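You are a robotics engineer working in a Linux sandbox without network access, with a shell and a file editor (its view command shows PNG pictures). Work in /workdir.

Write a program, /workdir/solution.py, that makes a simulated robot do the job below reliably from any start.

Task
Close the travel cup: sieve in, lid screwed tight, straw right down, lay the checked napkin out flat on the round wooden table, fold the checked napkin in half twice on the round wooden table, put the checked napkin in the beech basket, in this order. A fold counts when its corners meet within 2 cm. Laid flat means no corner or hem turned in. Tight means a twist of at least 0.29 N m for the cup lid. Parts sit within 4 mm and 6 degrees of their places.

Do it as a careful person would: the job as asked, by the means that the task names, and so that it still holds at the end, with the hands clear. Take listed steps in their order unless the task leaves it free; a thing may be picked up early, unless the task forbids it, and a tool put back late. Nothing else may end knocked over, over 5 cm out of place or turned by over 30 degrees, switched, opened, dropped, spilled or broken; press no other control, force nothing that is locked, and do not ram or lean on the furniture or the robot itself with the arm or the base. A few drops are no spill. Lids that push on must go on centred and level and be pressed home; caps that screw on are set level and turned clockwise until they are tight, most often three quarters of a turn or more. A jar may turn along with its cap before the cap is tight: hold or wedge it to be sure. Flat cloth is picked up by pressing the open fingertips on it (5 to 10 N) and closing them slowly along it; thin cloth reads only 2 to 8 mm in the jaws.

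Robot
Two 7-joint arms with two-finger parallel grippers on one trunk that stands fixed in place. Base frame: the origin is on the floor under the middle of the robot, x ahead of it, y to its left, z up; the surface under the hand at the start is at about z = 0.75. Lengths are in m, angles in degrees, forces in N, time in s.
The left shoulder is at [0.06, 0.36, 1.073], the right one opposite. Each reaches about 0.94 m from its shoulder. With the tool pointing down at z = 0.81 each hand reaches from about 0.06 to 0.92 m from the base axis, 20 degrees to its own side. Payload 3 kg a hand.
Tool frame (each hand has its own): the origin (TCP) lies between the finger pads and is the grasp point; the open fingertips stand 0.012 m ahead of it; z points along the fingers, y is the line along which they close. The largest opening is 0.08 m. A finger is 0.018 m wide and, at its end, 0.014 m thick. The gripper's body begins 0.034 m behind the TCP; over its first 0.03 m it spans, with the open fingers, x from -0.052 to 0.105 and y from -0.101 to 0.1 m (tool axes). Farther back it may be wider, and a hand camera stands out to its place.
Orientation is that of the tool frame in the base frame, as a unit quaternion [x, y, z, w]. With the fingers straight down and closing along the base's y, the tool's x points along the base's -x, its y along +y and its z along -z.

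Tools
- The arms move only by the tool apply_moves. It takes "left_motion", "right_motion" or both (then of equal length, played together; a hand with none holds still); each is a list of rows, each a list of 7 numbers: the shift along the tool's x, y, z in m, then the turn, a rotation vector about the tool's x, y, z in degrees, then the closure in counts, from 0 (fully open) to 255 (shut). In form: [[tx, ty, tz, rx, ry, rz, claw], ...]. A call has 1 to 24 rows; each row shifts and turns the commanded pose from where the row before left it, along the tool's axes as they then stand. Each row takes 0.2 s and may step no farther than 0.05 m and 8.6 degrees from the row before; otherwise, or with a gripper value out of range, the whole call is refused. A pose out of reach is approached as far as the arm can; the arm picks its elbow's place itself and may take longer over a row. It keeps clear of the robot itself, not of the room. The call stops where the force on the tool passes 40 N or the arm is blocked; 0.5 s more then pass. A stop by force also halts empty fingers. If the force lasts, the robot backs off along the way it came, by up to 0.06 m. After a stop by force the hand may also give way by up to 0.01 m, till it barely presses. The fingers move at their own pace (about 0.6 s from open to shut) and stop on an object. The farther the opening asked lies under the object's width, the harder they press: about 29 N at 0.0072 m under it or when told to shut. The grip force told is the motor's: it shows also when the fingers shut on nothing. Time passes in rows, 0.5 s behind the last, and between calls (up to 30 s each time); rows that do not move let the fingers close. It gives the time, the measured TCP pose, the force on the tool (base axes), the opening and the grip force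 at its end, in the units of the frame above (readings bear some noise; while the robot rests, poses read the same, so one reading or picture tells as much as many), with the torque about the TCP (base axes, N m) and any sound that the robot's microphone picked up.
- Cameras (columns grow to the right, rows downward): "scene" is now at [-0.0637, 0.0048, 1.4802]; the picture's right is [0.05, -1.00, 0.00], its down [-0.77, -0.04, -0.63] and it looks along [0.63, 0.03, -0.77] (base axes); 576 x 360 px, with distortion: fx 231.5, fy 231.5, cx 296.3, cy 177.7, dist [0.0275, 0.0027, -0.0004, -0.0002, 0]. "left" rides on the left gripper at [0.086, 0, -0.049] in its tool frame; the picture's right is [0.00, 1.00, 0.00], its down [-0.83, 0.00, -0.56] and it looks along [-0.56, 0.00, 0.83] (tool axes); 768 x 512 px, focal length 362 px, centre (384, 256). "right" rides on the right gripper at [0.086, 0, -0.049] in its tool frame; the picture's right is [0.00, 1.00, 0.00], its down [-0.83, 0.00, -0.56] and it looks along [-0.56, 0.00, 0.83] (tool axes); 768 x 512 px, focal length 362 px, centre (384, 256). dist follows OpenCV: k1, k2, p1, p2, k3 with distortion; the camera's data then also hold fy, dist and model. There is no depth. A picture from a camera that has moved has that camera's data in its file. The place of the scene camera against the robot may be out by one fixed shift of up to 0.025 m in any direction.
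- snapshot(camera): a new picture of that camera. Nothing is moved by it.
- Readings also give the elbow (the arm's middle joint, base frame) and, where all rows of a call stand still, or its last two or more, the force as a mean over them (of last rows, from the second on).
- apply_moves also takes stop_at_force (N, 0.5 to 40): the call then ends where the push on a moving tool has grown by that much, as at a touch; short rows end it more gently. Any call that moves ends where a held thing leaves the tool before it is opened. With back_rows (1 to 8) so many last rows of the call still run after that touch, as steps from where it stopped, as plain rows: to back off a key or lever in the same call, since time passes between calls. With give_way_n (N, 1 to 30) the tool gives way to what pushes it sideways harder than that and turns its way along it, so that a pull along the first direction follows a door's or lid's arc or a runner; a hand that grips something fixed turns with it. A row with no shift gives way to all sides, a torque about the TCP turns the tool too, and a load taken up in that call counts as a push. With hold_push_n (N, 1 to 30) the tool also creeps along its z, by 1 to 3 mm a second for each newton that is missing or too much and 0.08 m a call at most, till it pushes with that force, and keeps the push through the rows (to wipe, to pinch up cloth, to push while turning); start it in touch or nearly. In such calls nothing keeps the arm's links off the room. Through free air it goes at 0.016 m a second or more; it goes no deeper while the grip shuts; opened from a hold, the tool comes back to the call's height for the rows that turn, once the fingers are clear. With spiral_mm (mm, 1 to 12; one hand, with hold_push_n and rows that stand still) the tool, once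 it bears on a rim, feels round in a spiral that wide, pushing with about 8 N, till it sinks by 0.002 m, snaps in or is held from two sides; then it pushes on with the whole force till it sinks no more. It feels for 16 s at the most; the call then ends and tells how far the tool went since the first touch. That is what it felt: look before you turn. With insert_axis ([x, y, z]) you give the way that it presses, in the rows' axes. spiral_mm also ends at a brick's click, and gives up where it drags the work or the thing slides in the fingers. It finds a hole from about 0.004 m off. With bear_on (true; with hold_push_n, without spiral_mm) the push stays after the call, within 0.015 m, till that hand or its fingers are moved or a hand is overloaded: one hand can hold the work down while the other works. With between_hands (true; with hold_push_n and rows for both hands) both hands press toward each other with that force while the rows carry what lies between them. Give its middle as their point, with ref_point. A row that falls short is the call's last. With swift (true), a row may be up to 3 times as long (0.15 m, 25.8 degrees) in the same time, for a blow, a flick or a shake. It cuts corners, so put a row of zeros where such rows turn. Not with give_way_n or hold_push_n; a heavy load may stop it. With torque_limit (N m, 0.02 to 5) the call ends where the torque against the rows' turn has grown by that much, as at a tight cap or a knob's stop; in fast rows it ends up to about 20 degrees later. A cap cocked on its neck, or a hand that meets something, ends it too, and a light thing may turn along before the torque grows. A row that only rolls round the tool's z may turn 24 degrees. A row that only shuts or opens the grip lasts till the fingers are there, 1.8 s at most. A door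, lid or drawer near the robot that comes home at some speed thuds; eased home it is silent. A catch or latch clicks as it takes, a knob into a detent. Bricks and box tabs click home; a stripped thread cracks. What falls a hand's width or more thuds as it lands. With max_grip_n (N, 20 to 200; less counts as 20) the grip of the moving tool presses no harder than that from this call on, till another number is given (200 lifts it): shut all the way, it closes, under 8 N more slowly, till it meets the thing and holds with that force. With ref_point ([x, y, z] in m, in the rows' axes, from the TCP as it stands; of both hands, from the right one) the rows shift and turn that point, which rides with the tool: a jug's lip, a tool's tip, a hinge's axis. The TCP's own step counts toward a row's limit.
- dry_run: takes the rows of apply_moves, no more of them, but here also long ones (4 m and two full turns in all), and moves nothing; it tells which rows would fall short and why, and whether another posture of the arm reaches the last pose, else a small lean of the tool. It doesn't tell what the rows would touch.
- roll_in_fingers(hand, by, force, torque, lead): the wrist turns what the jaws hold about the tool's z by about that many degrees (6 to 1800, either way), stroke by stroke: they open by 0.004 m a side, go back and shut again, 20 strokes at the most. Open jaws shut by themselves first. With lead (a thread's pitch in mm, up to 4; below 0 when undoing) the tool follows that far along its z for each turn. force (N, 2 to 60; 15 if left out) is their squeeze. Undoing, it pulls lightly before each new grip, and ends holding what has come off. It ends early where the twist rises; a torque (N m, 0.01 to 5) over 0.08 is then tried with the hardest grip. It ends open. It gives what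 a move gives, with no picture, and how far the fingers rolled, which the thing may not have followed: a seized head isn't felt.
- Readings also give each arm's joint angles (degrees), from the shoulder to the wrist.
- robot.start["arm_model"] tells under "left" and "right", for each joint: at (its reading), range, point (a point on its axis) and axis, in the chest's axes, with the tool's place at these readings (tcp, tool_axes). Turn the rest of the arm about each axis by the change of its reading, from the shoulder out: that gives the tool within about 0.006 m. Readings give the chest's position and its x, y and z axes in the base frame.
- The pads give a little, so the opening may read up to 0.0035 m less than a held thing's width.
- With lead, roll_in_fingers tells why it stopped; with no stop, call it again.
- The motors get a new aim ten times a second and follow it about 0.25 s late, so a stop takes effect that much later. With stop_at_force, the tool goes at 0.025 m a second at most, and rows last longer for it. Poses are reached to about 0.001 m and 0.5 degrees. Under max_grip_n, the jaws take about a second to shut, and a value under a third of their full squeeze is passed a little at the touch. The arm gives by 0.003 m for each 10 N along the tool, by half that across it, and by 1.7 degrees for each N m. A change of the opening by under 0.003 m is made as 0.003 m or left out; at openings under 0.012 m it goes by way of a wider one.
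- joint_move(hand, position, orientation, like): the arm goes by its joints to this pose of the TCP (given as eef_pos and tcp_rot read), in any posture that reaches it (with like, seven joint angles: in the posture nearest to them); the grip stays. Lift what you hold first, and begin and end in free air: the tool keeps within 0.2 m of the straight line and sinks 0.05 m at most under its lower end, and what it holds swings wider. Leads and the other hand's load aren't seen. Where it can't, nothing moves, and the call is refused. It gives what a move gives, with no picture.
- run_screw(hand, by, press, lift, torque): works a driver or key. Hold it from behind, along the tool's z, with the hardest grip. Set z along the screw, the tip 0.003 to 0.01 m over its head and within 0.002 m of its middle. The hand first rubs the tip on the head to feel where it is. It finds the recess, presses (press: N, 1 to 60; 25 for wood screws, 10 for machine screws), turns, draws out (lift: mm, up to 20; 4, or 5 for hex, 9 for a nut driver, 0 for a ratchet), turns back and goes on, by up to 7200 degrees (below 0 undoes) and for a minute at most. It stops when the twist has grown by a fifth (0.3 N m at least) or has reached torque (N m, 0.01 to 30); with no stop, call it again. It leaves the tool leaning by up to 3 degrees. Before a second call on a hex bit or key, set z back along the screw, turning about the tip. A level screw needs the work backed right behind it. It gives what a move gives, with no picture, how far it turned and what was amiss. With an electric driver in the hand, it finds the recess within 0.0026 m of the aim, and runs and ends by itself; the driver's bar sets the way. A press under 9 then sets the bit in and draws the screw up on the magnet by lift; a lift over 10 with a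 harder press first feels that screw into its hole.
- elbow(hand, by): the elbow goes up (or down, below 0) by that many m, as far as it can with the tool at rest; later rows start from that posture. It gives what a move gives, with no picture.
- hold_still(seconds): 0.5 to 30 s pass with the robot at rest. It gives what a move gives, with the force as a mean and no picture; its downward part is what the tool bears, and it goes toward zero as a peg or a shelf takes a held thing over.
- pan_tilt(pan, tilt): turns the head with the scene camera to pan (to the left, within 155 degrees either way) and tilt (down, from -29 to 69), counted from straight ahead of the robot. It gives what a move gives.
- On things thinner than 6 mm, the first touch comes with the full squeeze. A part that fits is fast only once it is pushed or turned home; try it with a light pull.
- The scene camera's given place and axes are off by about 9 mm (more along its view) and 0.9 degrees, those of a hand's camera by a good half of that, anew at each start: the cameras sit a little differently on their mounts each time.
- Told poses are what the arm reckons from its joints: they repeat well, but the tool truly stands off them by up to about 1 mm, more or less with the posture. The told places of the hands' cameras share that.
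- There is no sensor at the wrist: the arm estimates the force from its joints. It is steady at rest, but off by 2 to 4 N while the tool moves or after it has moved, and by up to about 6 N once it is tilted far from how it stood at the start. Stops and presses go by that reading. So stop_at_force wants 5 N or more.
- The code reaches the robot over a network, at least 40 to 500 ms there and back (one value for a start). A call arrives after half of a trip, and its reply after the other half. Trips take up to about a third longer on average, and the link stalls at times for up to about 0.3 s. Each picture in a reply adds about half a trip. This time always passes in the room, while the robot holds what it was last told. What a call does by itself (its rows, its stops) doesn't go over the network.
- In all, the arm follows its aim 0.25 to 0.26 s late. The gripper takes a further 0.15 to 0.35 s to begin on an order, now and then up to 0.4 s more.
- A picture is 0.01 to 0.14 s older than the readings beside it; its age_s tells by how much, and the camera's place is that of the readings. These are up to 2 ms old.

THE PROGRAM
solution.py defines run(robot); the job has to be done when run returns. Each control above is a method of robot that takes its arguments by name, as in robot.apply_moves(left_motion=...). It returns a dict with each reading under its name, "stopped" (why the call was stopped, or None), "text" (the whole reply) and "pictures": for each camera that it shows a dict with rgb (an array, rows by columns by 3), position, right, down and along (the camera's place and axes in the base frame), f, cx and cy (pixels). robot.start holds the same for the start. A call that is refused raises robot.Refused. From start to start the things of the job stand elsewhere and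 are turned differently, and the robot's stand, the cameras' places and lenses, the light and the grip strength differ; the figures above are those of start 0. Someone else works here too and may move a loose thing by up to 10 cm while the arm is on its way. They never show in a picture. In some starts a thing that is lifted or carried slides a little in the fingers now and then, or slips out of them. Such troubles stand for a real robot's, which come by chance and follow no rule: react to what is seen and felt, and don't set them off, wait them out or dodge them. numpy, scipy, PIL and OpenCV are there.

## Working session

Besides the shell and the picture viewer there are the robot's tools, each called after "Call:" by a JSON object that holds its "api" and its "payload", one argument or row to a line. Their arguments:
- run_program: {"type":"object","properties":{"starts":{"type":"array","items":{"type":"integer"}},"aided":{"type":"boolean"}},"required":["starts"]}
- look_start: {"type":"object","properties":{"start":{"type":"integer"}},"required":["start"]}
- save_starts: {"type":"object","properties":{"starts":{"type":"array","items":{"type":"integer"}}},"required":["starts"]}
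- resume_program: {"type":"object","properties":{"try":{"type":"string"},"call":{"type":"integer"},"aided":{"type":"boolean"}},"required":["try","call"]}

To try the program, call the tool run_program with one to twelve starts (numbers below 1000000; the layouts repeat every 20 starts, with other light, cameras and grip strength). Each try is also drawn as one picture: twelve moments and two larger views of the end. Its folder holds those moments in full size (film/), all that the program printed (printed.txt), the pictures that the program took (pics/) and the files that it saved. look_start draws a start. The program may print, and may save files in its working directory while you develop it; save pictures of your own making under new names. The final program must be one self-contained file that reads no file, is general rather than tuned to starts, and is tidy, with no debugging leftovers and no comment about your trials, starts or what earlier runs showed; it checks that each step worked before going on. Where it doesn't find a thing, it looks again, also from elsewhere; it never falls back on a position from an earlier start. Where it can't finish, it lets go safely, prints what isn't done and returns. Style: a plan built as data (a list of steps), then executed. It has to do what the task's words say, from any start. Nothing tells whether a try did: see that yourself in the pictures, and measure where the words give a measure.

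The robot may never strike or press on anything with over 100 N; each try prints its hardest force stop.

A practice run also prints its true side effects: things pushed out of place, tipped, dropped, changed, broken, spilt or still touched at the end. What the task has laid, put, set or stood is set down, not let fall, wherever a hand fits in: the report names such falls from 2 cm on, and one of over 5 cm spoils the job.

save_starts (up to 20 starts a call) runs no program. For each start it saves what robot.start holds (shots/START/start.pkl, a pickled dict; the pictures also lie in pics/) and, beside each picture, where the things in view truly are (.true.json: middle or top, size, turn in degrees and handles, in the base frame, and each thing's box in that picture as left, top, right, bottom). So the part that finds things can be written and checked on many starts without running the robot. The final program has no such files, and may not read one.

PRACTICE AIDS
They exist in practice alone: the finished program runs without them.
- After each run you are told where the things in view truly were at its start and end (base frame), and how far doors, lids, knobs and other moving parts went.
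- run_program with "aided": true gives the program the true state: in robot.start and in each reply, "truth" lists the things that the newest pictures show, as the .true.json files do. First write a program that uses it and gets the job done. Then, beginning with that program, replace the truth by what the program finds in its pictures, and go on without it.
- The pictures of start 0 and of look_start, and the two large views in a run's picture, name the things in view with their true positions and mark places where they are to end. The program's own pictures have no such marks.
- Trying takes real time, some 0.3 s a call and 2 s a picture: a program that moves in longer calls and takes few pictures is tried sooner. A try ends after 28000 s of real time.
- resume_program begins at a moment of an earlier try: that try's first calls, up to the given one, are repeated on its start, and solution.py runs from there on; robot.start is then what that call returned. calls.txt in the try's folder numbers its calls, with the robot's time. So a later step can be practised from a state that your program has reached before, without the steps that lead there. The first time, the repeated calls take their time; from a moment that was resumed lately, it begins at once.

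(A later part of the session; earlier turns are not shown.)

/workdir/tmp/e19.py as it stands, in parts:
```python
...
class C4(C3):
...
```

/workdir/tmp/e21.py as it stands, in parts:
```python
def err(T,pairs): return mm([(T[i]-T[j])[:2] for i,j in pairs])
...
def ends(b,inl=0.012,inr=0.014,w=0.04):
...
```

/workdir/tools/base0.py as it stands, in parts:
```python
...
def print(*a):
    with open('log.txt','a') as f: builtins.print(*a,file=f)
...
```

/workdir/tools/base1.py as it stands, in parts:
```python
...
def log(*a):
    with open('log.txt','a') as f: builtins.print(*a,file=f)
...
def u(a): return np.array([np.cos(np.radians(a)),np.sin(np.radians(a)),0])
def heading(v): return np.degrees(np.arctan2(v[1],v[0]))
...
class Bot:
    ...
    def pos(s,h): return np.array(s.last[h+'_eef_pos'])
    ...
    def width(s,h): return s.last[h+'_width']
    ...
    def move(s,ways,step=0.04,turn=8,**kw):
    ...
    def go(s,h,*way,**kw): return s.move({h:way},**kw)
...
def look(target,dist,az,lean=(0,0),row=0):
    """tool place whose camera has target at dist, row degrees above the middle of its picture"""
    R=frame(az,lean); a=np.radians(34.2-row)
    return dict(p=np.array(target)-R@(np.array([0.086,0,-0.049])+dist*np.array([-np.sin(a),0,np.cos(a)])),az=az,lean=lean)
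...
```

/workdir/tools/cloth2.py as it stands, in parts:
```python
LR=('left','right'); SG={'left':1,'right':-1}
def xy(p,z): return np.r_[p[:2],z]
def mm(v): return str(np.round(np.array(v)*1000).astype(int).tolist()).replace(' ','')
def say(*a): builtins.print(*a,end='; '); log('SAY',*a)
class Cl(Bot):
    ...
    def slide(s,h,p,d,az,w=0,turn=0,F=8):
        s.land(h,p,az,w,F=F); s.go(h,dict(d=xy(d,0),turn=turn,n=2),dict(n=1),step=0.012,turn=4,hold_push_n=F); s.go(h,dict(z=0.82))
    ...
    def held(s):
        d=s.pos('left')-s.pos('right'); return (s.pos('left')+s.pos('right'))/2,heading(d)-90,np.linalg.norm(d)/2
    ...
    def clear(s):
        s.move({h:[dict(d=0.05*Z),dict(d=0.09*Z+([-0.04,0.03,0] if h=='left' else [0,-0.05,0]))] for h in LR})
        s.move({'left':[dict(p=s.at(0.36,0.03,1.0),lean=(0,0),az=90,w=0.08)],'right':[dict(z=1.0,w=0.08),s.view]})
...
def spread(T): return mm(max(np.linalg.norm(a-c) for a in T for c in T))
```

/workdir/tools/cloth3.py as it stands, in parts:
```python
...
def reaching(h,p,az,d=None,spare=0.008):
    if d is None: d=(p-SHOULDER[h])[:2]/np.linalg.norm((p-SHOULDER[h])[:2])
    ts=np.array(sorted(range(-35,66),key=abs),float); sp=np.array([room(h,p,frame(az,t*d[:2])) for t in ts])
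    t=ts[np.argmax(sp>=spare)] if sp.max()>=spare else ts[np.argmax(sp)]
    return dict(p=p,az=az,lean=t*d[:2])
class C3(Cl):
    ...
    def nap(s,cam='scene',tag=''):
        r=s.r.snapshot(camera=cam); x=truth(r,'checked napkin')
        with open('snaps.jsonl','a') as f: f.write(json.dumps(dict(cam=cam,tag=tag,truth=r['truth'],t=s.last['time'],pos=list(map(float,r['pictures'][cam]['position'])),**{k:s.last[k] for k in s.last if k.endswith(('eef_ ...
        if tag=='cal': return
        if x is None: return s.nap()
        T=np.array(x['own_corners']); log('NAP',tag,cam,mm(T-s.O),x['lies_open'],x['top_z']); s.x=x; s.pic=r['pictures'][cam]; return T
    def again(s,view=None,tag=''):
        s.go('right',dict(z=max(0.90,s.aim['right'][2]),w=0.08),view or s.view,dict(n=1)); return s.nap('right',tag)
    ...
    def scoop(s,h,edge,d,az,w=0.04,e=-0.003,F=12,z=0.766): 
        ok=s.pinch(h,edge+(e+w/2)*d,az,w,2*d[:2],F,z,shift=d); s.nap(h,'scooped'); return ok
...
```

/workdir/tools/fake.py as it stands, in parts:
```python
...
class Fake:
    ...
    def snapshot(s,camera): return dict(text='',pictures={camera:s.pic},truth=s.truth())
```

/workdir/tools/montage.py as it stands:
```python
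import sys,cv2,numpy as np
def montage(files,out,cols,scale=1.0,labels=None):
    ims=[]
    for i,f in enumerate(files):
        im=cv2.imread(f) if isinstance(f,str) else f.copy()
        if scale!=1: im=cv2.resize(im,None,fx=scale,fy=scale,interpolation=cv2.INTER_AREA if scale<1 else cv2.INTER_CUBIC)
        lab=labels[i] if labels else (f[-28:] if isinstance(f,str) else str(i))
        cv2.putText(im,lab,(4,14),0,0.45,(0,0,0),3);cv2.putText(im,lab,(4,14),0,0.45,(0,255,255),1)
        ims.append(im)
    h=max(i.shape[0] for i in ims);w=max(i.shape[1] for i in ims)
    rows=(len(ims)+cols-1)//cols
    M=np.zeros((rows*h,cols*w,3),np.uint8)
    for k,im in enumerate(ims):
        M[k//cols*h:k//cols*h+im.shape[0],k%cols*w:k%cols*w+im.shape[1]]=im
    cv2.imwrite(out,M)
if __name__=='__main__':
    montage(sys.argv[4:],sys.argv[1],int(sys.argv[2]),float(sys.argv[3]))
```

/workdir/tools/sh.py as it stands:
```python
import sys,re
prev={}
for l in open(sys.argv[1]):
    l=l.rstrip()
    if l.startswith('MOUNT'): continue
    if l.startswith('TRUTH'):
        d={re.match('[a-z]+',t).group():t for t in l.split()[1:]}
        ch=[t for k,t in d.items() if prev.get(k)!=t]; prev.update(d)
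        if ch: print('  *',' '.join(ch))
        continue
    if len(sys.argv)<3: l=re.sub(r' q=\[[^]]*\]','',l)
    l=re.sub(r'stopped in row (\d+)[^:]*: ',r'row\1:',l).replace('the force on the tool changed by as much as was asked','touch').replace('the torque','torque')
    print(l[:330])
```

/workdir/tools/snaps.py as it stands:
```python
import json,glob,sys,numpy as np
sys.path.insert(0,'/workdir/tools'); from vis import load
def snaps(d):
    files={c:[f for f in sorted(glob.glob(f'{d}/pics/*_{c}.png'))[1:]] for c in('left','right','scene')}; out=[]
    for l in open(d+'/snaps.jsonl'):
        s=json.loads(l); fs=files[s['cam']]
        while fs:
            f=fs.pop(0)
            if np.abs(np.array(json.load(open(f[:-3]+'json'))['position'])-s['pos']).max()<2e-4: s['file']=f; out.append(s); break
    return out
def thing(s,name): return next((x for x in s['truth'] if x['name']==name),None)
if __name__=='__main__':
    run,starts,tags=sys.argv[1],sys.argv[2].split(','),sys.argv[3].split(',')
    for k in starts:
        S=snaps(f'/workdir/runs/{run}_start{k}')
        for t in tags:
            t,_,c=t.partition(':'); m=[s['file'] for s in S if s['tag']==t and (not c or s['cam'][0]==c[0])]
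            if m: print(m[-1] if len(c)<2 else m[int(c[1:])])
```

View /workdir/tmp/m.png

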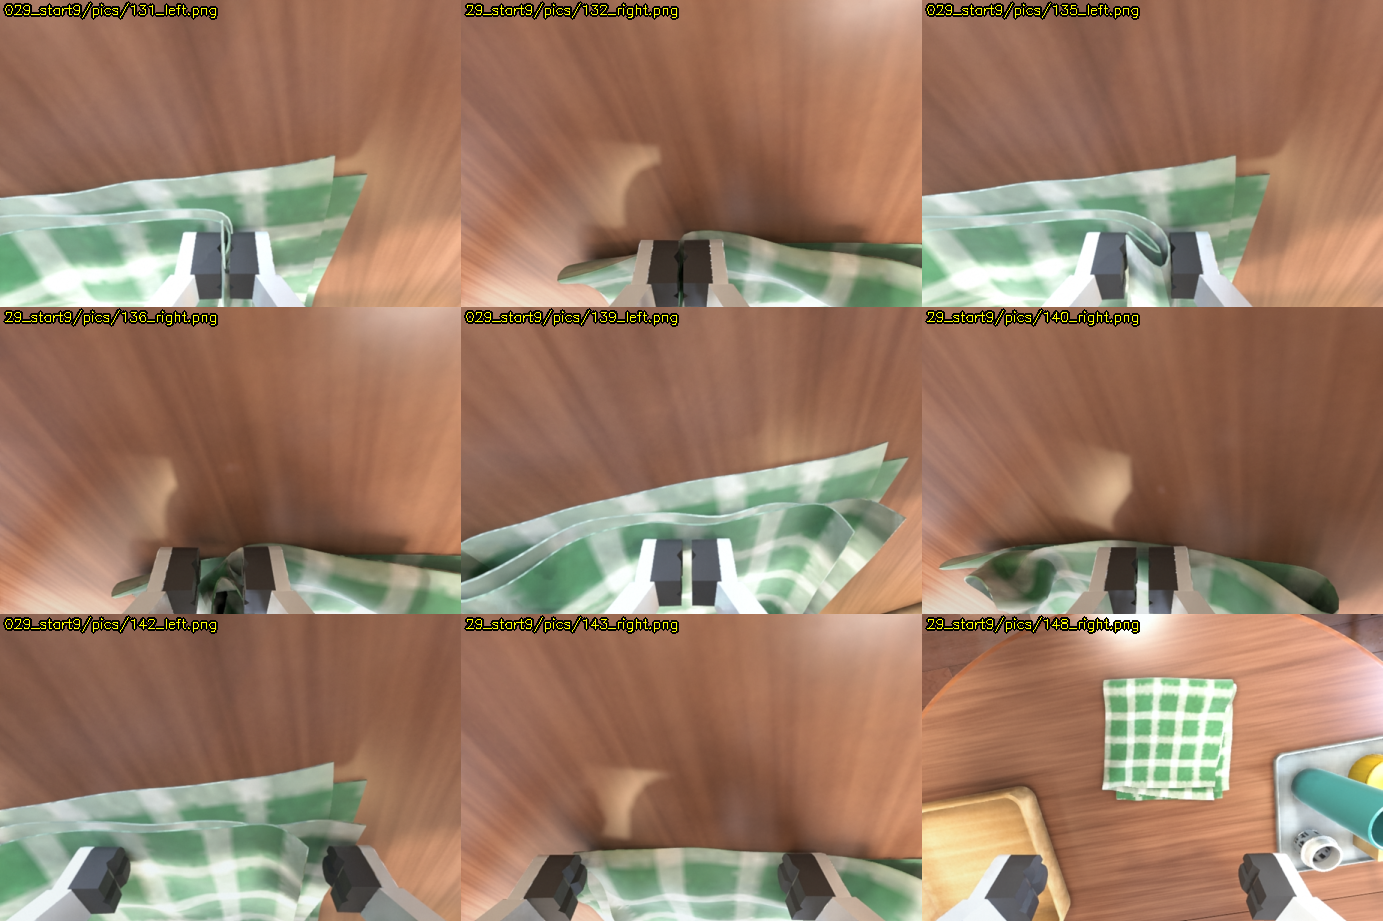

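```bash
cd /workdir; python3 tools/sh.py runs/029_start9/log.txt | cut -c1-175 | head -32
```

```text
NAP  right [[330,-211,769],[607,-261,751],[619,-273,751],[328,-218,765]] 0.46 0.786
t=204.9 l [0.6096,-0.2358,0.77] az=76 e=[0.1,0.4,1.0][-0.0,-0.0,0.1] F=[-1.3,-0.5,1.5] T=-0.09 w=0.003 g=36.8
t=204.9 r [0.5737,-0.3755,0.7699] az=256 e=[-0.1,-0.5,0.9][-0.0,-0.1,-0.0] F=[0.1,-0.5,4.7] T=0.22 w=0.0022 g=36.9
t=206.5 l [0.61,-0.236,0.7663] az=76 e=[0.5,0.2,-2.7][-0.0,-0.0,0.1] F=[-1.3,-0.6,4.8] T=0.06 w=0.003 g=37.1
t=206.5 r [0.574,-0.3754,0.7691] az=255 e=[0.2,-0.4,0.1][-0.1,-0.1,-0.0] F=[-1.0,-0.4,3.6] T=0.22 w=0.0022 g=36.4
NAP pinned left [[564,-271,756],[605,-259,751],[616,-270,751],[562,-278,754]] 0.27 0.775
NAP pinned right [[564,-271,756],[605,-259,751],[616,-270,751],[562,-278,754]] 0.27 0.775
SAY bottom [-2,3,0] [0,0,-11]
t=209.2 l [0.616,-0.2374,0.767] az=76 e=[-17.0,5.1,2.5][0.0,-0.1,0.0] F=[-0.8,-0.9,5.8] T=0.07 w=0.0166 g=0.0  ['left hand out of reach,approached as far as the arm can: row 2
t=209.2 r [0.5817,-0.378,0.7674] az=256 e=[-15.5,2.9,0.1][-0.0,-0.2,0.1] F=[-0.3,-1.0,-1.9] T=0.12 w=0.017 g=0.1  ['left hand out of reach,approached as far as the arm can: ro
NAP open left [[562,-274,760],[604,-258,751],[615,-270,751],[562,-278,756]] 0.27 0.777
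NAP open right [[562,-274,760],[604,-258,751],[615,-270,751],[562,-278,756]] 0.27 0.777
t=214.1 l [0.5682,-0.2255,0.7683] az=76 e=[-16.1,4.2,-0.7][-0.0,0.1,0.1] F=[-1.8,-0.7,4.0] T=0.02 w=0.0037 g=0.0
t=214.1 r [0.5329,-0.3659,0.7702] az=255 e=[-15.7,2.6,1.2][-0.2,0.1,-0.1] F=[0.1,0.9,0.2] T=0.05 w=0.0048 g=0.0
t=215.7 l [0.568,-0.2253,0.7683] az=76 e=[-0.2,0.2,0.0][-0.0,0.1,0.1] F=[-0.6,-0.2,4.5] T=0.0 w=0.0037 g=0.1
t=215.7 r [0.5338,-0.3651,0.7662] az=256 e=[0.9,0.8,-4.0][-0.0,-0.1,-0.1] F=[-0.5,-3.9,7.6] T=0.15 w=0.0048 g=0.0
NAP pin2 left [[601,-281,768],[603,-258,751],[614,-270,751],[581,-281,768]] 0.27 0.778
NAP pin2 right [[601,-281,768],[603,-258,751],[614,-270,751],[581,-281,768]] 0.27 0.778
t=219.8 l [0.6044,-0.2347,0.7689] az=75 e=[-0.9,0.4,1.3][-0.2,-0.4,0.2] F=[-4.0,-1.3,5.1] T=0.03 w=0.0799 g=0.1
t=219.8 r [0.5709,-0.3746,0.7668] az=256 e=[0.1,0.7,1.4][0.1,-0.3,-0.0] F=[-1.7,-1.6,3.9] T=-0.02 w=0.0799 g=0.5
NAP spread left [[608,-282,759],[599,-256,751],[611,-267,751],[585,-280,764]] 0.28 0.769
NAP spread right [[608,-282,759],[599,-256,751],[611,-267,751],[585,-280,764]] 0.28 0.769
t=222.4 l [0.6051,-0.235,0.806] az=75 e=[-0.2,0.2,-1.2][-0.3,-0.0,0.1] F=[-0.4,0.0,-0.3] T=0.13 w=0.0799 g=0.1
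t=222.4 r [0.5708,-0.3748,0.8055] az=256 e=[-0.0,0.5,0.5][0.0,0.0,-0.2] F=[-0.6,-1.7,-1.6] T=0.0 w=0.0799 g=0.1
t=224.4 l [0.564,-0.2045,0.9473] az=75 e=[-1.3,0.7,0.1][-0.2,0.1,0.1] F=[-2.9,-0.3,0.2] T=0.09 w=0.0799 g=0.3
t=224.4 r [0.5705,-0.4246,0.9463] az=256 e=[-0.3,0.7,1.3][0.1,0.0,-0.0] F=[1.3,0.4,-0.3] T=-0.07 w=0.0799 g=0.1
t=229.8 l [0.4095,0.0802,0.9997] az=90 e=[-0.5,0.2,-0.3][-0.3,0.1,-0.2] F=[-1.5,-0.7,0.4] T=-0.02 w=0.0799 g=0.2
t=229.8 r [0.5789,-0.314,0.9929] az=170 e=[-0.1,1.1,0.2][-0.0,0.2,-0.3] F=[-0.5,-2.1,-1.2] T=0.03 w=0.0799 g=0.0
NAP fold2 right [[607,-282,762],[599,-256,751],[611,-267,751],[585,-280,764]] 0.28 0.769
SAY FOLD2 32 [[-2,-16],[-16,7],[-2,0],[-24,-20]] 0.769
```

```bash
cd /workdir && cat > tmp/e23.py <<'EOF'
def both(b,c,z,ph,g,hinge=0,side=6,**kw):
    n=u(ph+90); return {h:dict(p=xy(c+SG[h]*g*n,z),az=ph+90*SG[h],lean=(hinge*u(ph)-SG[h]*side*n)[:2],**kw) for h in LR}
def play(b,ways,**kw):
    st=b.move({h:[w[h] for w in ways] for h in LR},**kw)
    if st or 'out of reach' in b.last['text']: say('BAD',(st or [l for l in b.last['text'].split('\n') if 'out of reach' in l][0])[:150])
def over2(b,d0,near,P,drag,flap=0.047,H=0.07,hinge0=-8,spread2=True):
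    c0,ph,g=b.held(); g-=0.0005; n0=u(heading(d0)+90); side=(c0-near)@n0; c0=c0-drag*d0
    play(b,[both(b,c0+0.7*drag*d0,0.778,ph,g,0,5),both(b,c0,0.778,ph,g,hinge0)],step=0.015)
    T=b.nap('left','dragged'); far=(T[1]+T[2])/2; goal=far-flap*d0+side*n0; d=d0; say('far',err(T,((2,1),)),mm([(goal-c0)@d,(goal-c0)@n0])); ph2=2*heading(d0)-ph; ph2=heading(d0)-(ph-heading(d0))*0
    play(b,[both(b,c0+0.01*d,0.785,ph,g,hinge0),both(b,c0+H*d,0.775+H,ph,g),both(b,goal-H*d,0.770+H,ph2,g),both(b,goal-0.001*d,0.771,ph2,g,4,3),both(b,goal,0.769,ph2,g,4,3,n=2)],step=0.015); ph=ph2
    b.move({h:[dict(n=4)] for h in LR},hold_push_n=6); T=b.nap('left','pinned'); b.nap('right','pinned'); say('bottom',mm((T[1]+T[2])/2-far))
    play(b,[{h:dict(w=0.06,d=0.029*d,n=7) for h in LR},{h:dict(n=2) for h in LR}],hold_push_n=6); b.nap('left','open'); b.nap('right','open')
    back=goal-0.026*d
    play(b,[both(b,goal+0.026*d,0.775,ph,g,4,3,n=2),both(b,goal+0.015*d,0.815,ph,g,4,3),both(b,back,0.815,ph,g,10,3,w=0.004),both(b,back,0.769,ph,g,10,3,n=4)],step=0.015)
    b.move({h:[dict(n=4)] for h in LR},hold_push_n=6); b.nap('left','pin2'); b.nap('right','pin2')
    play(b,[{h:dict(w=0.08,d=0.038*d+0.001*Z,lean=(4*d-SG[h]*3*u(ph+90))[:2],n=10) for h in LR},{h:dict(n=2) for h in LR}],hold_push_n=6); b.nap('left','spread'); b.nap('right','spread')
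    b.move({h:[dict(d=0.04*Z,n=3)] for h in LR}); b.clear()
    T=b.nap('right','fold2'); say('FOLD2',spread(T),mm([[(p-far)@d,(p-far)@n0] for p in T]),b.x['top_z']); return T,d
def transfer2(b,T,d,w=0.05,e=-0.004,zr=0.785):
    at=b.at; O=b.O; K=at(0.651,-0.656,0); th=heading(d)
    c=T.mean(0)-0.08*d-0.08*u(th+90); b.slide('right',c,at(0.52,-0.38,0)-c,180+th,0.08,-th,F=9)
    T=b.again(tag='packet'); d=u(-135); n=u(-45); rel=lambda T,d: mm([[(p-T.mean(0))@d,(p-T.mean(0))@u(heading(d)+90)] for p in T]); say('SLID',spread(T),rel(T,d))
    tip=T.mean(0)+min((T-T.mean(0))@d)*d
    b.go('left',look(at(0.56,-0.45,0.85),0.48,115,35*u(-65)[:2],8))
    b.go('right',dict(p=xy(tip,0.90),az=315,lean=(0,0)))
    ok=b.scoop('right',tip,d,315,w,e,12,0.768); say('four',b.width('right'),b.last['right_grasp_force'])
    if not ok: return
    hang=0.233-w-e; top=0.767+hang; far=0.125; near=-0.116+w+e-0.015
    b.go('right',dict(p=xy(b.pos('right')+0.5*hang*d,top+0.05)),dict(n=3),step=0.02); T=b.nap('left','carry'); say('hang',spread(T))
    def R(t,z): return reaching('right',xy(K+t*d,z),315)
    b.go('right',R(far,top+0.055),dict(n=4),R(far,top),R(near+0.025,0.805),R(near,zr),step=0.015,turn=5); b.nap('right','down')
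    b.go('right',dict(w=0.07,d=-0.03*d,n=6),dict(n=2),dict(z=0.85))
    T=b.again(look(at(0.65,-0.656,0.75),0.28,180,24*u(180)[:2],8),'basket'); say('BASKET',spread(T),rel(T,d),mm(T.mean(0)-O),b.x['top_z'])
EOF
cat > tmp/r21.py <<'EOF'
def run(robot):
    try:
        robot.start['truth']=robot.snapshot(camera='scene')['truth']
        b=C4(robot); b.view=look(b.at(0.50,-0.36,0.75),0.32,170,20*u(170)[:2],8)
        d,near,P=ends(b,w=0.05); T,d=over2(b,d,near,P,0.175,hinge0=-12); transfer2(b,T,d)
    except StopIteration: say('gave up')
    except Exception as e:
        import traceback; log(traceback.format_exc()); say('CRASH',repr(e)[:80])
EOF
cat tools/base1.py tools/cloth1.py tools/cloth2.py tools/cloth3.py tmp/e19.py tmp/e21.py tmp/e23.py tmp/r21.py > solution.py
```

```text
(no output)
```

Call:
{"api": "resume_program", "payload": {
  "try": "024_start9",
  "call": 83,
  "aided": true
}}

```text
start 9: the program ran to its end; ended at 286 s after 55 calls; force stops 1, the hardest at 40 N; side effects: none; picture: runs/030_start9/film.png
truly, at the start (base frame, m): travel cup middle [0.661, -0.091, 0.814], turned -90.0 degrees; pip sieve middle [0.758, -0.093, 0.773], turned -90.0 degrees; drinking straw middle [0.761, -0.006, 0.849], turned -90.0 degrees; cup lid middle [0.661, -0.004, 0.774], turned -90.0 degrees; checked napkin middle [0.598, -0.329, 0.767], its own corners [[0.7, -0.27, 0.752], [0.692, -0.36, 0.751], [0.613, -0.484, 0.751], [0.507, -0.289, 0.752]], 32% lying open; round wooden table top [0.883, -0.331, 0.75], turned -90.0 degrees; beech basket inside top [0.701, -0.606, 0.755], turned -90.0 degrees
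truly, at the end (base frame, m): travel cup middle [0.661, -0.091, 0.814], turned -90.0 degrees; pip sieve middle [0.758, -0.093, 0.773], turned -90.0 degrees; cup lid middle [0.661, -0.004, 0.774], turned -90.0 degrees; checked napkin middle [0.713, -0.599, 0.761], its own corners [[0.818, -0.526, 0.767], [0.798, -0.511, 0.756], [0.804, -0.514, 0.756], [0.704, -0.628, 0.756]], 29% lying open; round wooden table top [0.883, -0.331, 0.75], turned -90.0 degrees; beech basket inside top [0.713, -0.593, 0.755], turned -90.0 degrees; beech basket middle [0.713, -0.593, 0.77], turned -90.0 degrees; cup tray middle [0.706, -0.051, 0.772], turned -90.0 degrees
TURNED -11.5 [[4,-6],[6,-7]] [385,-400,751] [36,142,0]; stop; held [(0.0019, 37.1), (0.0115, 36.7)]; far [[7,-8]] [262,-35]; bottom [0,4,0]; BAD left hand out of reach, approached as far as the arm can: row 2 (row 2: the arm is stretched; short by 0.001 m and 0.0 degrees); FOLD2 185 [[3,-6],[-8,11],[1,4],[-152,-99]] 0.774; SLID 186 [[-42,18],[-45,-1],[-47,10],[134,-27]]; four 0.0026 37.0; hang 272; BASKET 153 [[-39,13],[-36,-12],[-38,-5],[113,4]] [731,-595,759] 0.786;
```

```bash
cd /workdir; python3 - <<'EOF'
import glob,sys
sys.path.insert(0,'tools'); from montage import montage
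f=sorted(glob.glob('runs/030_start9/pics/*.png')); print(len(f))
montage([f[i] for i in(-12,-11,-10,-9,-6,-4,-3,-2,-1)],'tmp/m.png',3,0.6)
EOF
```

```text
19
```

View /workdir/tmp/m.png

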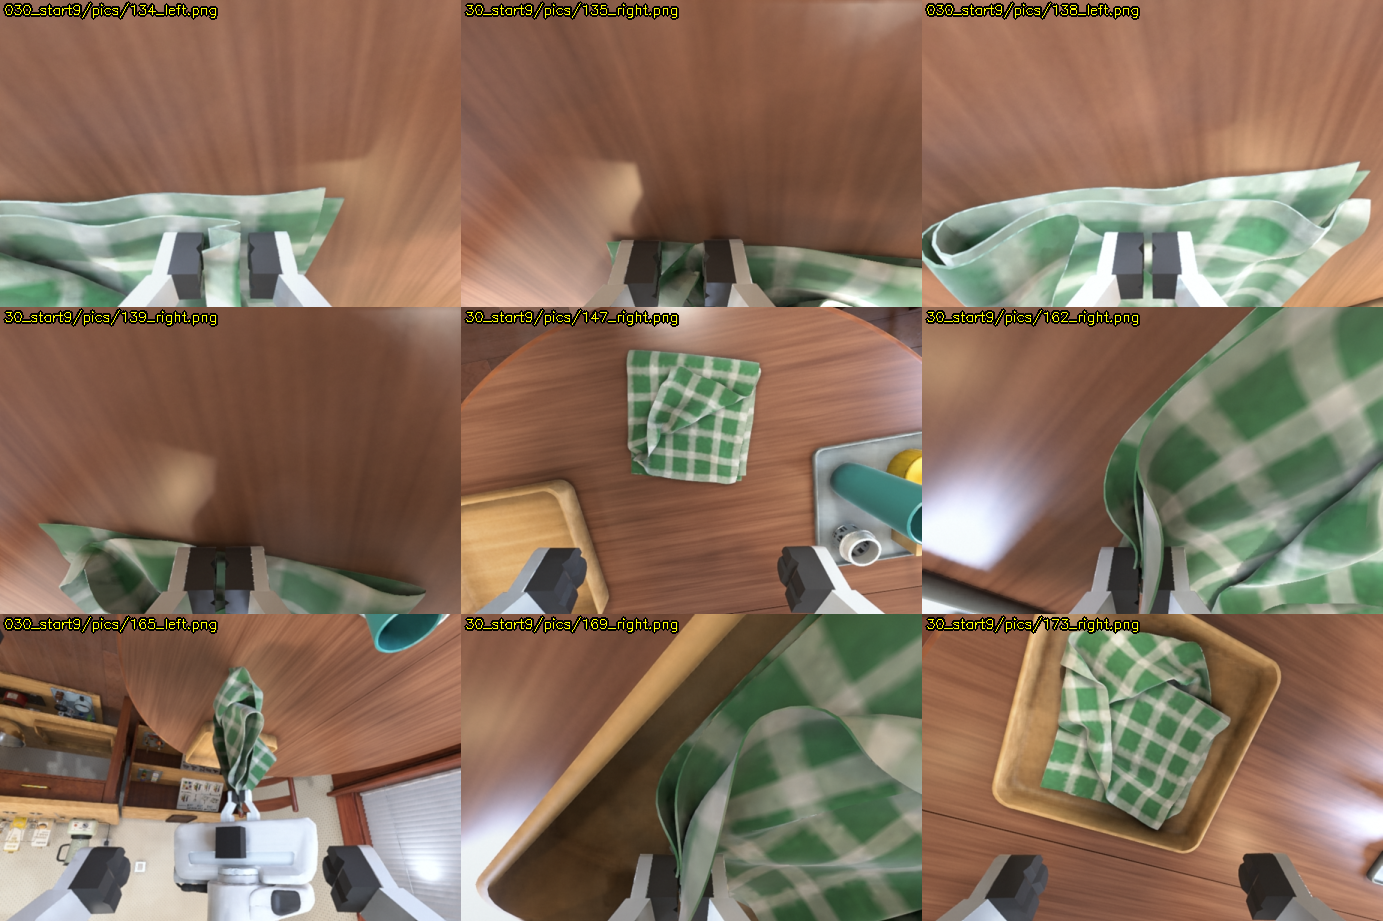

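```bash
cd /workdir; grep -h "BASKET\|SLID" runs/021_start{0,5,3,9,4,10,14}/log.txt | cut -c1-110; python3 tools/montage.py tmp/m.png 4 0.45 $(python3 tools/snaps.py 021 3,9,4,10 packet) $(python3 tools/snaps.py 021 3,9,4,10 basket)
```

```text
SAY SLID 51 [[-21,-6],[-11,14],[27,-18],[4,10]]
SAY BASKET M 69 [[-29,-5],[8,20],[38,-21],[-18,5]] [702,-605,760] 0.78
SAY SLID 46 [[-10,18],[-1,-6],[18,-19],[-7,7]]
SAY BASKET M 37 [[-7,3],[-2,-4],[9,-17],[0,19]] [710,-596,757] 0.782
SAY SLID 75 [[-14,26],[-3,-7],[29,-35],[-11,17]]
SAY BASKET M 72 [[-33,14],[15,-3],[26,-23],[-8,12]] [697,-599,762] 0.784
SAY SLID 92 [[-35,23],[6,0],[29,-39],[0,15]]
SAY BASKET M 114 [[-51,30],[40,-25],[32,-27],[-22,22]] [676,-569,774] 0.804
SAY SLID 86 [[-34,17],[39,-29],[22,18],[-28,-5]]
SAY BASKET M 137 [[-73,51],[23,-42],[54,0],[-4,-10]] [705,-632,763] 0.806
SAY SLID 54 [[-12,14],[-4,5],[24,-26],[-7,8]]
SAY BASKET M 81 [[-22,26],[-9,2],[32,-32],[-2,5]] [728,-616,761] 0.793
SAY SLID 127 [[-13,28],[45,21],[28,2],[-60,-50]]
SAY BASKET M 102 [[2,31],[0,26],[6,16],[-7,-71]] [702,-639,757] 0.803
```

View /workdir/tmp/m.png

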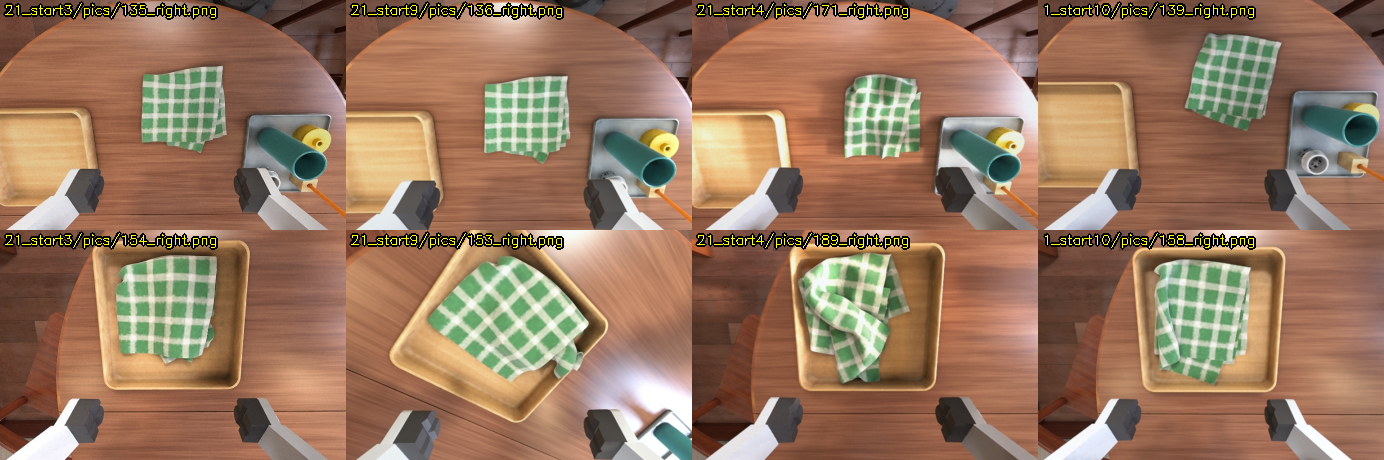

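```bash
cd /workdir && for s in 0 6 9; do echo == $s; python3 tools/sh.py runs/021_start$s/log.txt | awk '/SAY PRE/{f=1} f{print} /SAY held/{if(f)exit}' | tail -n +6 | cut -c1-150; grep -m1 "SAY hang" runs/021_start$s/log.txt; done; grep -h -m1 "SAY held" runs/021_start*/log.txt; python3 tools/montage.py tmp/m.png 3 0.6 $(python3 tools/snaps.py 021 0,6,9 before1)  $(python3 tools/snaps.py 021 0,9 tent:l0) $(python3 tools/snaps.py 021 0 fold1)
```

```text
== 0
t=115.7 l [0.4926,-0.2156,0.7636] az=90 e=[0.3,-1.0,-4.3][0.7,0.2,-0.2] F=[0.1,2.1,9.0] T=0.04 w=0.0451 g=0.0
t=115.7 r [0.4889,-0.5179,0.7634] az=270 e=[-0.2,-0.2,-3.6][0.0,0.1,0.1] F=[-0.4,-0.2,8.3] T=0.08 w=0.0444 g=0.1
t=120.1 l [0.4929,-0.2166,0.7638] az=90 e=[0.6,-2.0,2.6][0.7,0.6,-0.4] F=[-0.3,0.8,10.0] T=0.03 w=0.0021 g=17.7
t=120.1 r [0.4891,-0.518,0.7634] az=270 e=[-0.0,-0.3,2.4][-0.1,0.2,-0.1] F=[-1.9,-1.3,10.6] T=0.02 w=0.0023 g=17.3
t=121.5 l [0.4922,-0.2151,0.7752] az=90 e=[-0.1,-0.5,-2.8][0.7,0.6,-0.4] F=[-0.4,0.3,-0.9] T=0.14 w=0.0018 g=28.8
t=121.5 r [0.4884,-0.5173,0.7761] az=270 e=[-0.7,0.4,-1.9][-0.1,0.2,-0.1] F=[-1.4,-1.9,-0.2] T=-0.12 w=0.0021 g=28.9
SAY held [(0.0018, 28.8), (0.0021, 28.9)]
SAY hang [[2,180,-142],[7,-151,-164],[8,-173,-159],[12,157,-163]]
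== 6
t=124.0 l [0.4923,-0.215,0.7639] az=91 e=[2.0,-0.6,-3.1][0.7,0.2,-0.1] F=[-1.4,3.2,8.8] T=-0.1 w=0.0449 g=0.3
t=124.0 r [0.4925,-0.5178,0.7635] az=270 e=[1.4,0.4,-3.5][0.2,-0.1,0.1] F=[-1.8,-0.7,10.3] T=0.04 w=0.045 g=0.0
t=130.1 l [0.4922,-0.2163,0.7639] az=91 e=[1.9,-1.9,2.4][0.5,0.4,-0.2] F=[1.0,0.1,8.9] T=-0.19 w=0.0 g=14.2
t=130.1 r [0.4925,-0.5184,0.7634] az=270 e=[1.4,-0.2,2.3][-0.0,0.2,0.0] F=[-1.8,-0.6,8.7] T=0.02 w=0.007 g=2.4
t=131.5 l [0.4918,-0.2142,0.7753] az=91 e=[1.5,0.2,-2.7][0.5,0.4,-0.1] F=[-0.2,0.1,1.2] T=-0.17 w=0.0 g=14.6
t=131.5 r [0.4917,-0.518,0.7763] az=270 e=[0.6,0.2,-1.7][-0.0,0.2,0.0] F=[0.6,-0.9,0.2] T=-0.09 w=0.0019 g=21.4
SAY held [(0.0, 14.6), (0.0019, 21.4)]
== 9
t=135.9 l [0.5409,-0.16,0.7634] az=90 e=[-0.1,-0.7,-3.6][-0.4,-0.0,-0.2] F=[-3.9,0.6,7.6] T=0.05 w=0.0448 g=0.0
t=135.9 r [0.5418,-0.4681,0.7634] az=270 e=[0.6,-0.5,-3.6][-0.0,0.1,0.1] F=[-1.6,-1.0,8.7] T=0.15 w=0.0451 g=0.2
t=140.0 l [0.5411,-0.1605,0.7634] az=90 e=[0.1,-1.2,2.4][-0.0,0.2,-0.1] F=[-3.4,0.7,9.1] T=0.02 w=0.0022 g=19.1
t=140.0 r [0.5419,-0.4677,0.7634] az=270 e=[0.7,-0.1,2.4][0.3,0.1,-0.2] F=[-1.7,-1.7,9.4] T=0.07 w=0.0022 g=19.4
t=141.6 l [0.5401,-0.1592,0.775] az=90 e=[-0.9,0.1,-3.0][-0.0,-0.3,-0.2] F=[-2.4,-1.3,0.9] T=-0.04 w=0.0019 g=37.0
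t=141.6 r [0.541,-0.468,0.7768] az=270 e=[-0.2,-0.4,-1.2][-0.0,0.2,0.0] F=[-0.2,-0.5,-1.9] T=0.02 w=0.0019 g=37.1
SAY held [(0.0019, 37.0), (0.0019, 37.1)]
SAY hang [[9,169,-164],[1,-161,-165],[0,-170,-163],[8,162,-158]]
SAY held [(0.0018, 28.8), (0.0021, 28.9)]
SAY held [(0.0022, 29.7), (0.0022, 30.0)]
SAY held [(0.0021, 33.2), (0.0021, 32.8)]
SAY held [(0.002, 27.9), (0.002, 27.7)]
SAY held [(0.0022, 36.5), (0.0022, 35.8)]
SAY held [(0.0019, 36.4), (0.0019, 36.0)]
SAY held [(0.0021, 35.5), (0.0021, 20.0)]
SAY held [(0.0021, 23.2), (0.0021, 23.0)]
SAY held [(0.002, 24.4), (0.002, 18.3)]
SAY held [(0.0, 14.6), (0.0019, 21.4)]
SAY held [(0.0021, 22.1), (0.0023, 6.8)]
SAY held [(0.0019, 37.0), (0.0019, 37.1)]Exception ignored on flushing sys.stdout:
BrokenPipeError: [Errno 32] Broken pipe
```

View /workdir/tmp/m.png

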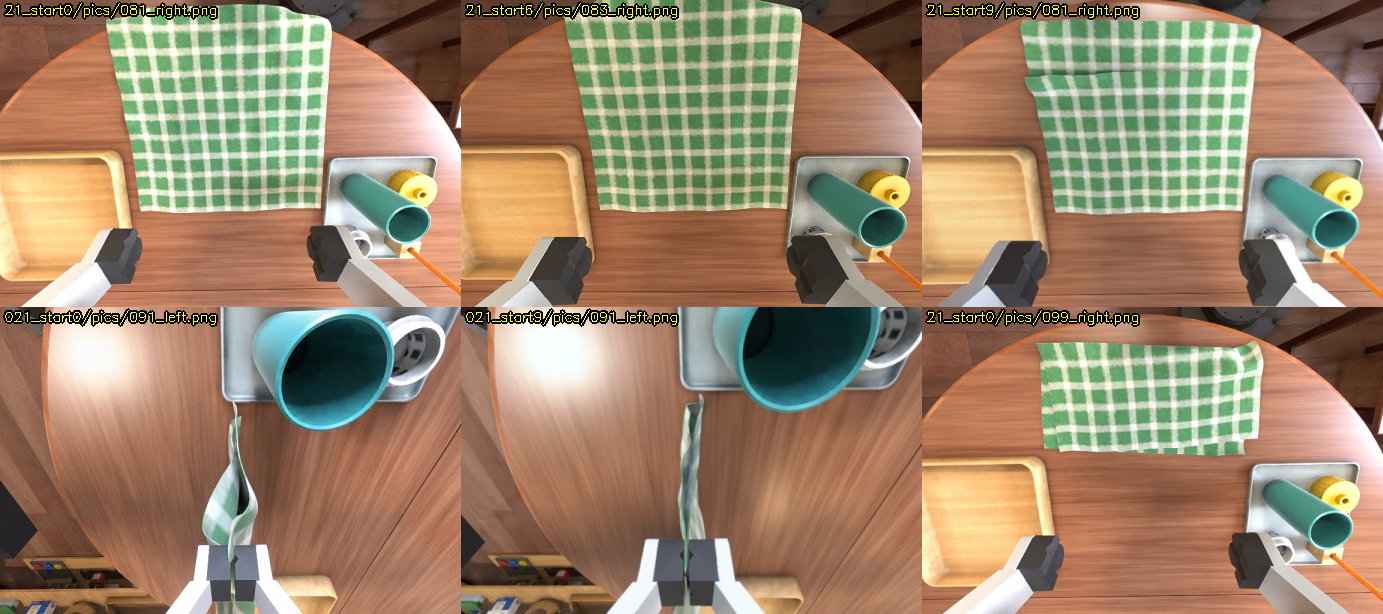

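```bash
cd /workdir && cat > tmp/r21.py <<'EOF'
def run(robot):
    try:
        robot.start['truth']=robot.snapshot(camera='scene')['truth']
        b=C4(robot); b.view=look(b.at(0.50,-0.36,0.75),0.32,170,20*u(170)[:2],8)
        d,near,P=ends(b,w=0.078); T,d=over2(b,d,near,P,0.17,flap=0.075,H=0.055,hinge0=-6); transfer2(b,T,d,w=0.075)
    except StopIteration: say('gave up')
    except Exception as e:
        import traceback; log(traceback.format_exc()); say('CRASH',repr(e)[:80])
EOF
python3 - <<'EOF'
s=open('tmp/e23.py').read()
s=s.replace("dict(w=0.06,d=0.029*d,n=7)","dict(w=0.08,d=0.039*d,n=8)").replace("both(b,goal+0.026*d,0.775,ph,g,4,3,n=2),both(b,goal+0.015*d,0.815,ph,g,4,3),both(b,back,0.815,ph,g,10,3,w=0.004)","both(b,goal+0.037*d,0.775,ph,g,4,3,n=2),both(b,goal+0.03*d,0.825,ph,g,4,3),both(b,back,0.825,ph,g,10,3,w=0.004)")
s=s.replace("dict(w=0.07,d=-0.03*d,n=6)","dict(w=0.08,d=-0.035*d,n=6)")
open('tmp/e23.py','w').write(s)
EOF
cat tools/base1.py tools/cloth1.py tools/cloth2.py tools/cloth3.py tmp/e19.py tmp/e21.py tmp/e23.py tmp/r21.py > solution.py
```

```text
(no output)
```

Call:
{"api": "resume_program", "payload": {
  "try": "024_start9",
  "call": 83,
  "aided": true
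}}

```text
start 9: the program ran to its end; ended at 286 s after 55 calls; force stops 2, the hardest at 40 N; side effects: none; picture: runs/031_start9/film.png
truly, at the start (base frame, m): travel cup middle [0.661, -0.091, 0.814], turned -90.0 degrees; pip sieve middle [0.758, -0.093, 0.773], turned -90.0 degrees; drinking straw middle [0.761, -0.006, 0.849], turned -90.0 degrees; cup lid middle [0.661, -0.004, 0.774], turned -90.0 degrees; checked napkin middle [0.598, -0.329, 0.767], its own corners [[0.7, -0.27, 0.752], [0.692, -0.36, 0.751], [0.613, -0.484, 0.751], [0.507, -0.289, 0.752]], 32% lying open; round wooden table top [0.883, -0.331, 0.75], turned -90.0 degrees; beech basket inside top [0.701, -0.606, 0.755], turned -90.0 degrees
truly, at the end (base frame, m): travel cup middle [0.661, -0.091, 0.814], turned -90.0 degrees; pip sieve middle [0.758, -0.093, 0.773], turned -90.0 degrees; cup lid middle [0.661, -0.004, 0.774], turned -90.0 degrees; checked napkin middle [0.709, -0.591, 0.758], its own corners [[0.797, -0.532, 0.773], [0.79, -0.522, 0.756], [0.791, -0.53, 0.76], [0.778, -0.53, 0.78]], 26% lying open; round wooden table top [0.883, -0.331, 0.75], turned -90.0 degrees; beech basket inside top [0.703, -0.605, 0.755], turned -90.0 degrees; beech basket middle [0.703, -0.605, 0.77], turned -90.0 degrees; cup tray middle [0.706, -0.051, 0.772], turned -90.0 degrees
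TURNED -11.5 [[4,-6],[6,-7]] [385,-400,751] [36,142,0]; stop; stop; held [(0.0026, 37.2), (0.003, 36.6)]; far [[7,-7]] [197,-17]; bottom [-4,5,0]; FOLD2 26 [[-8,-1],[-12,8],[-4,3],[-26,-5]] 0.773; SLID 27 [[-1,5],[-5,-4],[-8,5],[14,-6]]; four 0.0033 37.1; hang 43; BASKET 28 [[-3,8],[-5,-4],[0,2],[9,-7]] [739,-578,767] 0.78;
```

```bash
cd /workdir; python3 - <<'EOF'
import glob,sys
sys.path.insert(0,'tools'); from montage import montage
f=sorted(glob.glob('runs/031_start9/pics/*.png')); print(len(f))
montage([f[i] for i in(-14,-12,-11,-10,-9,-8,-6,-4,-1)],'tmp/m.png',3,0.6)
EOF
```

```text
19
```

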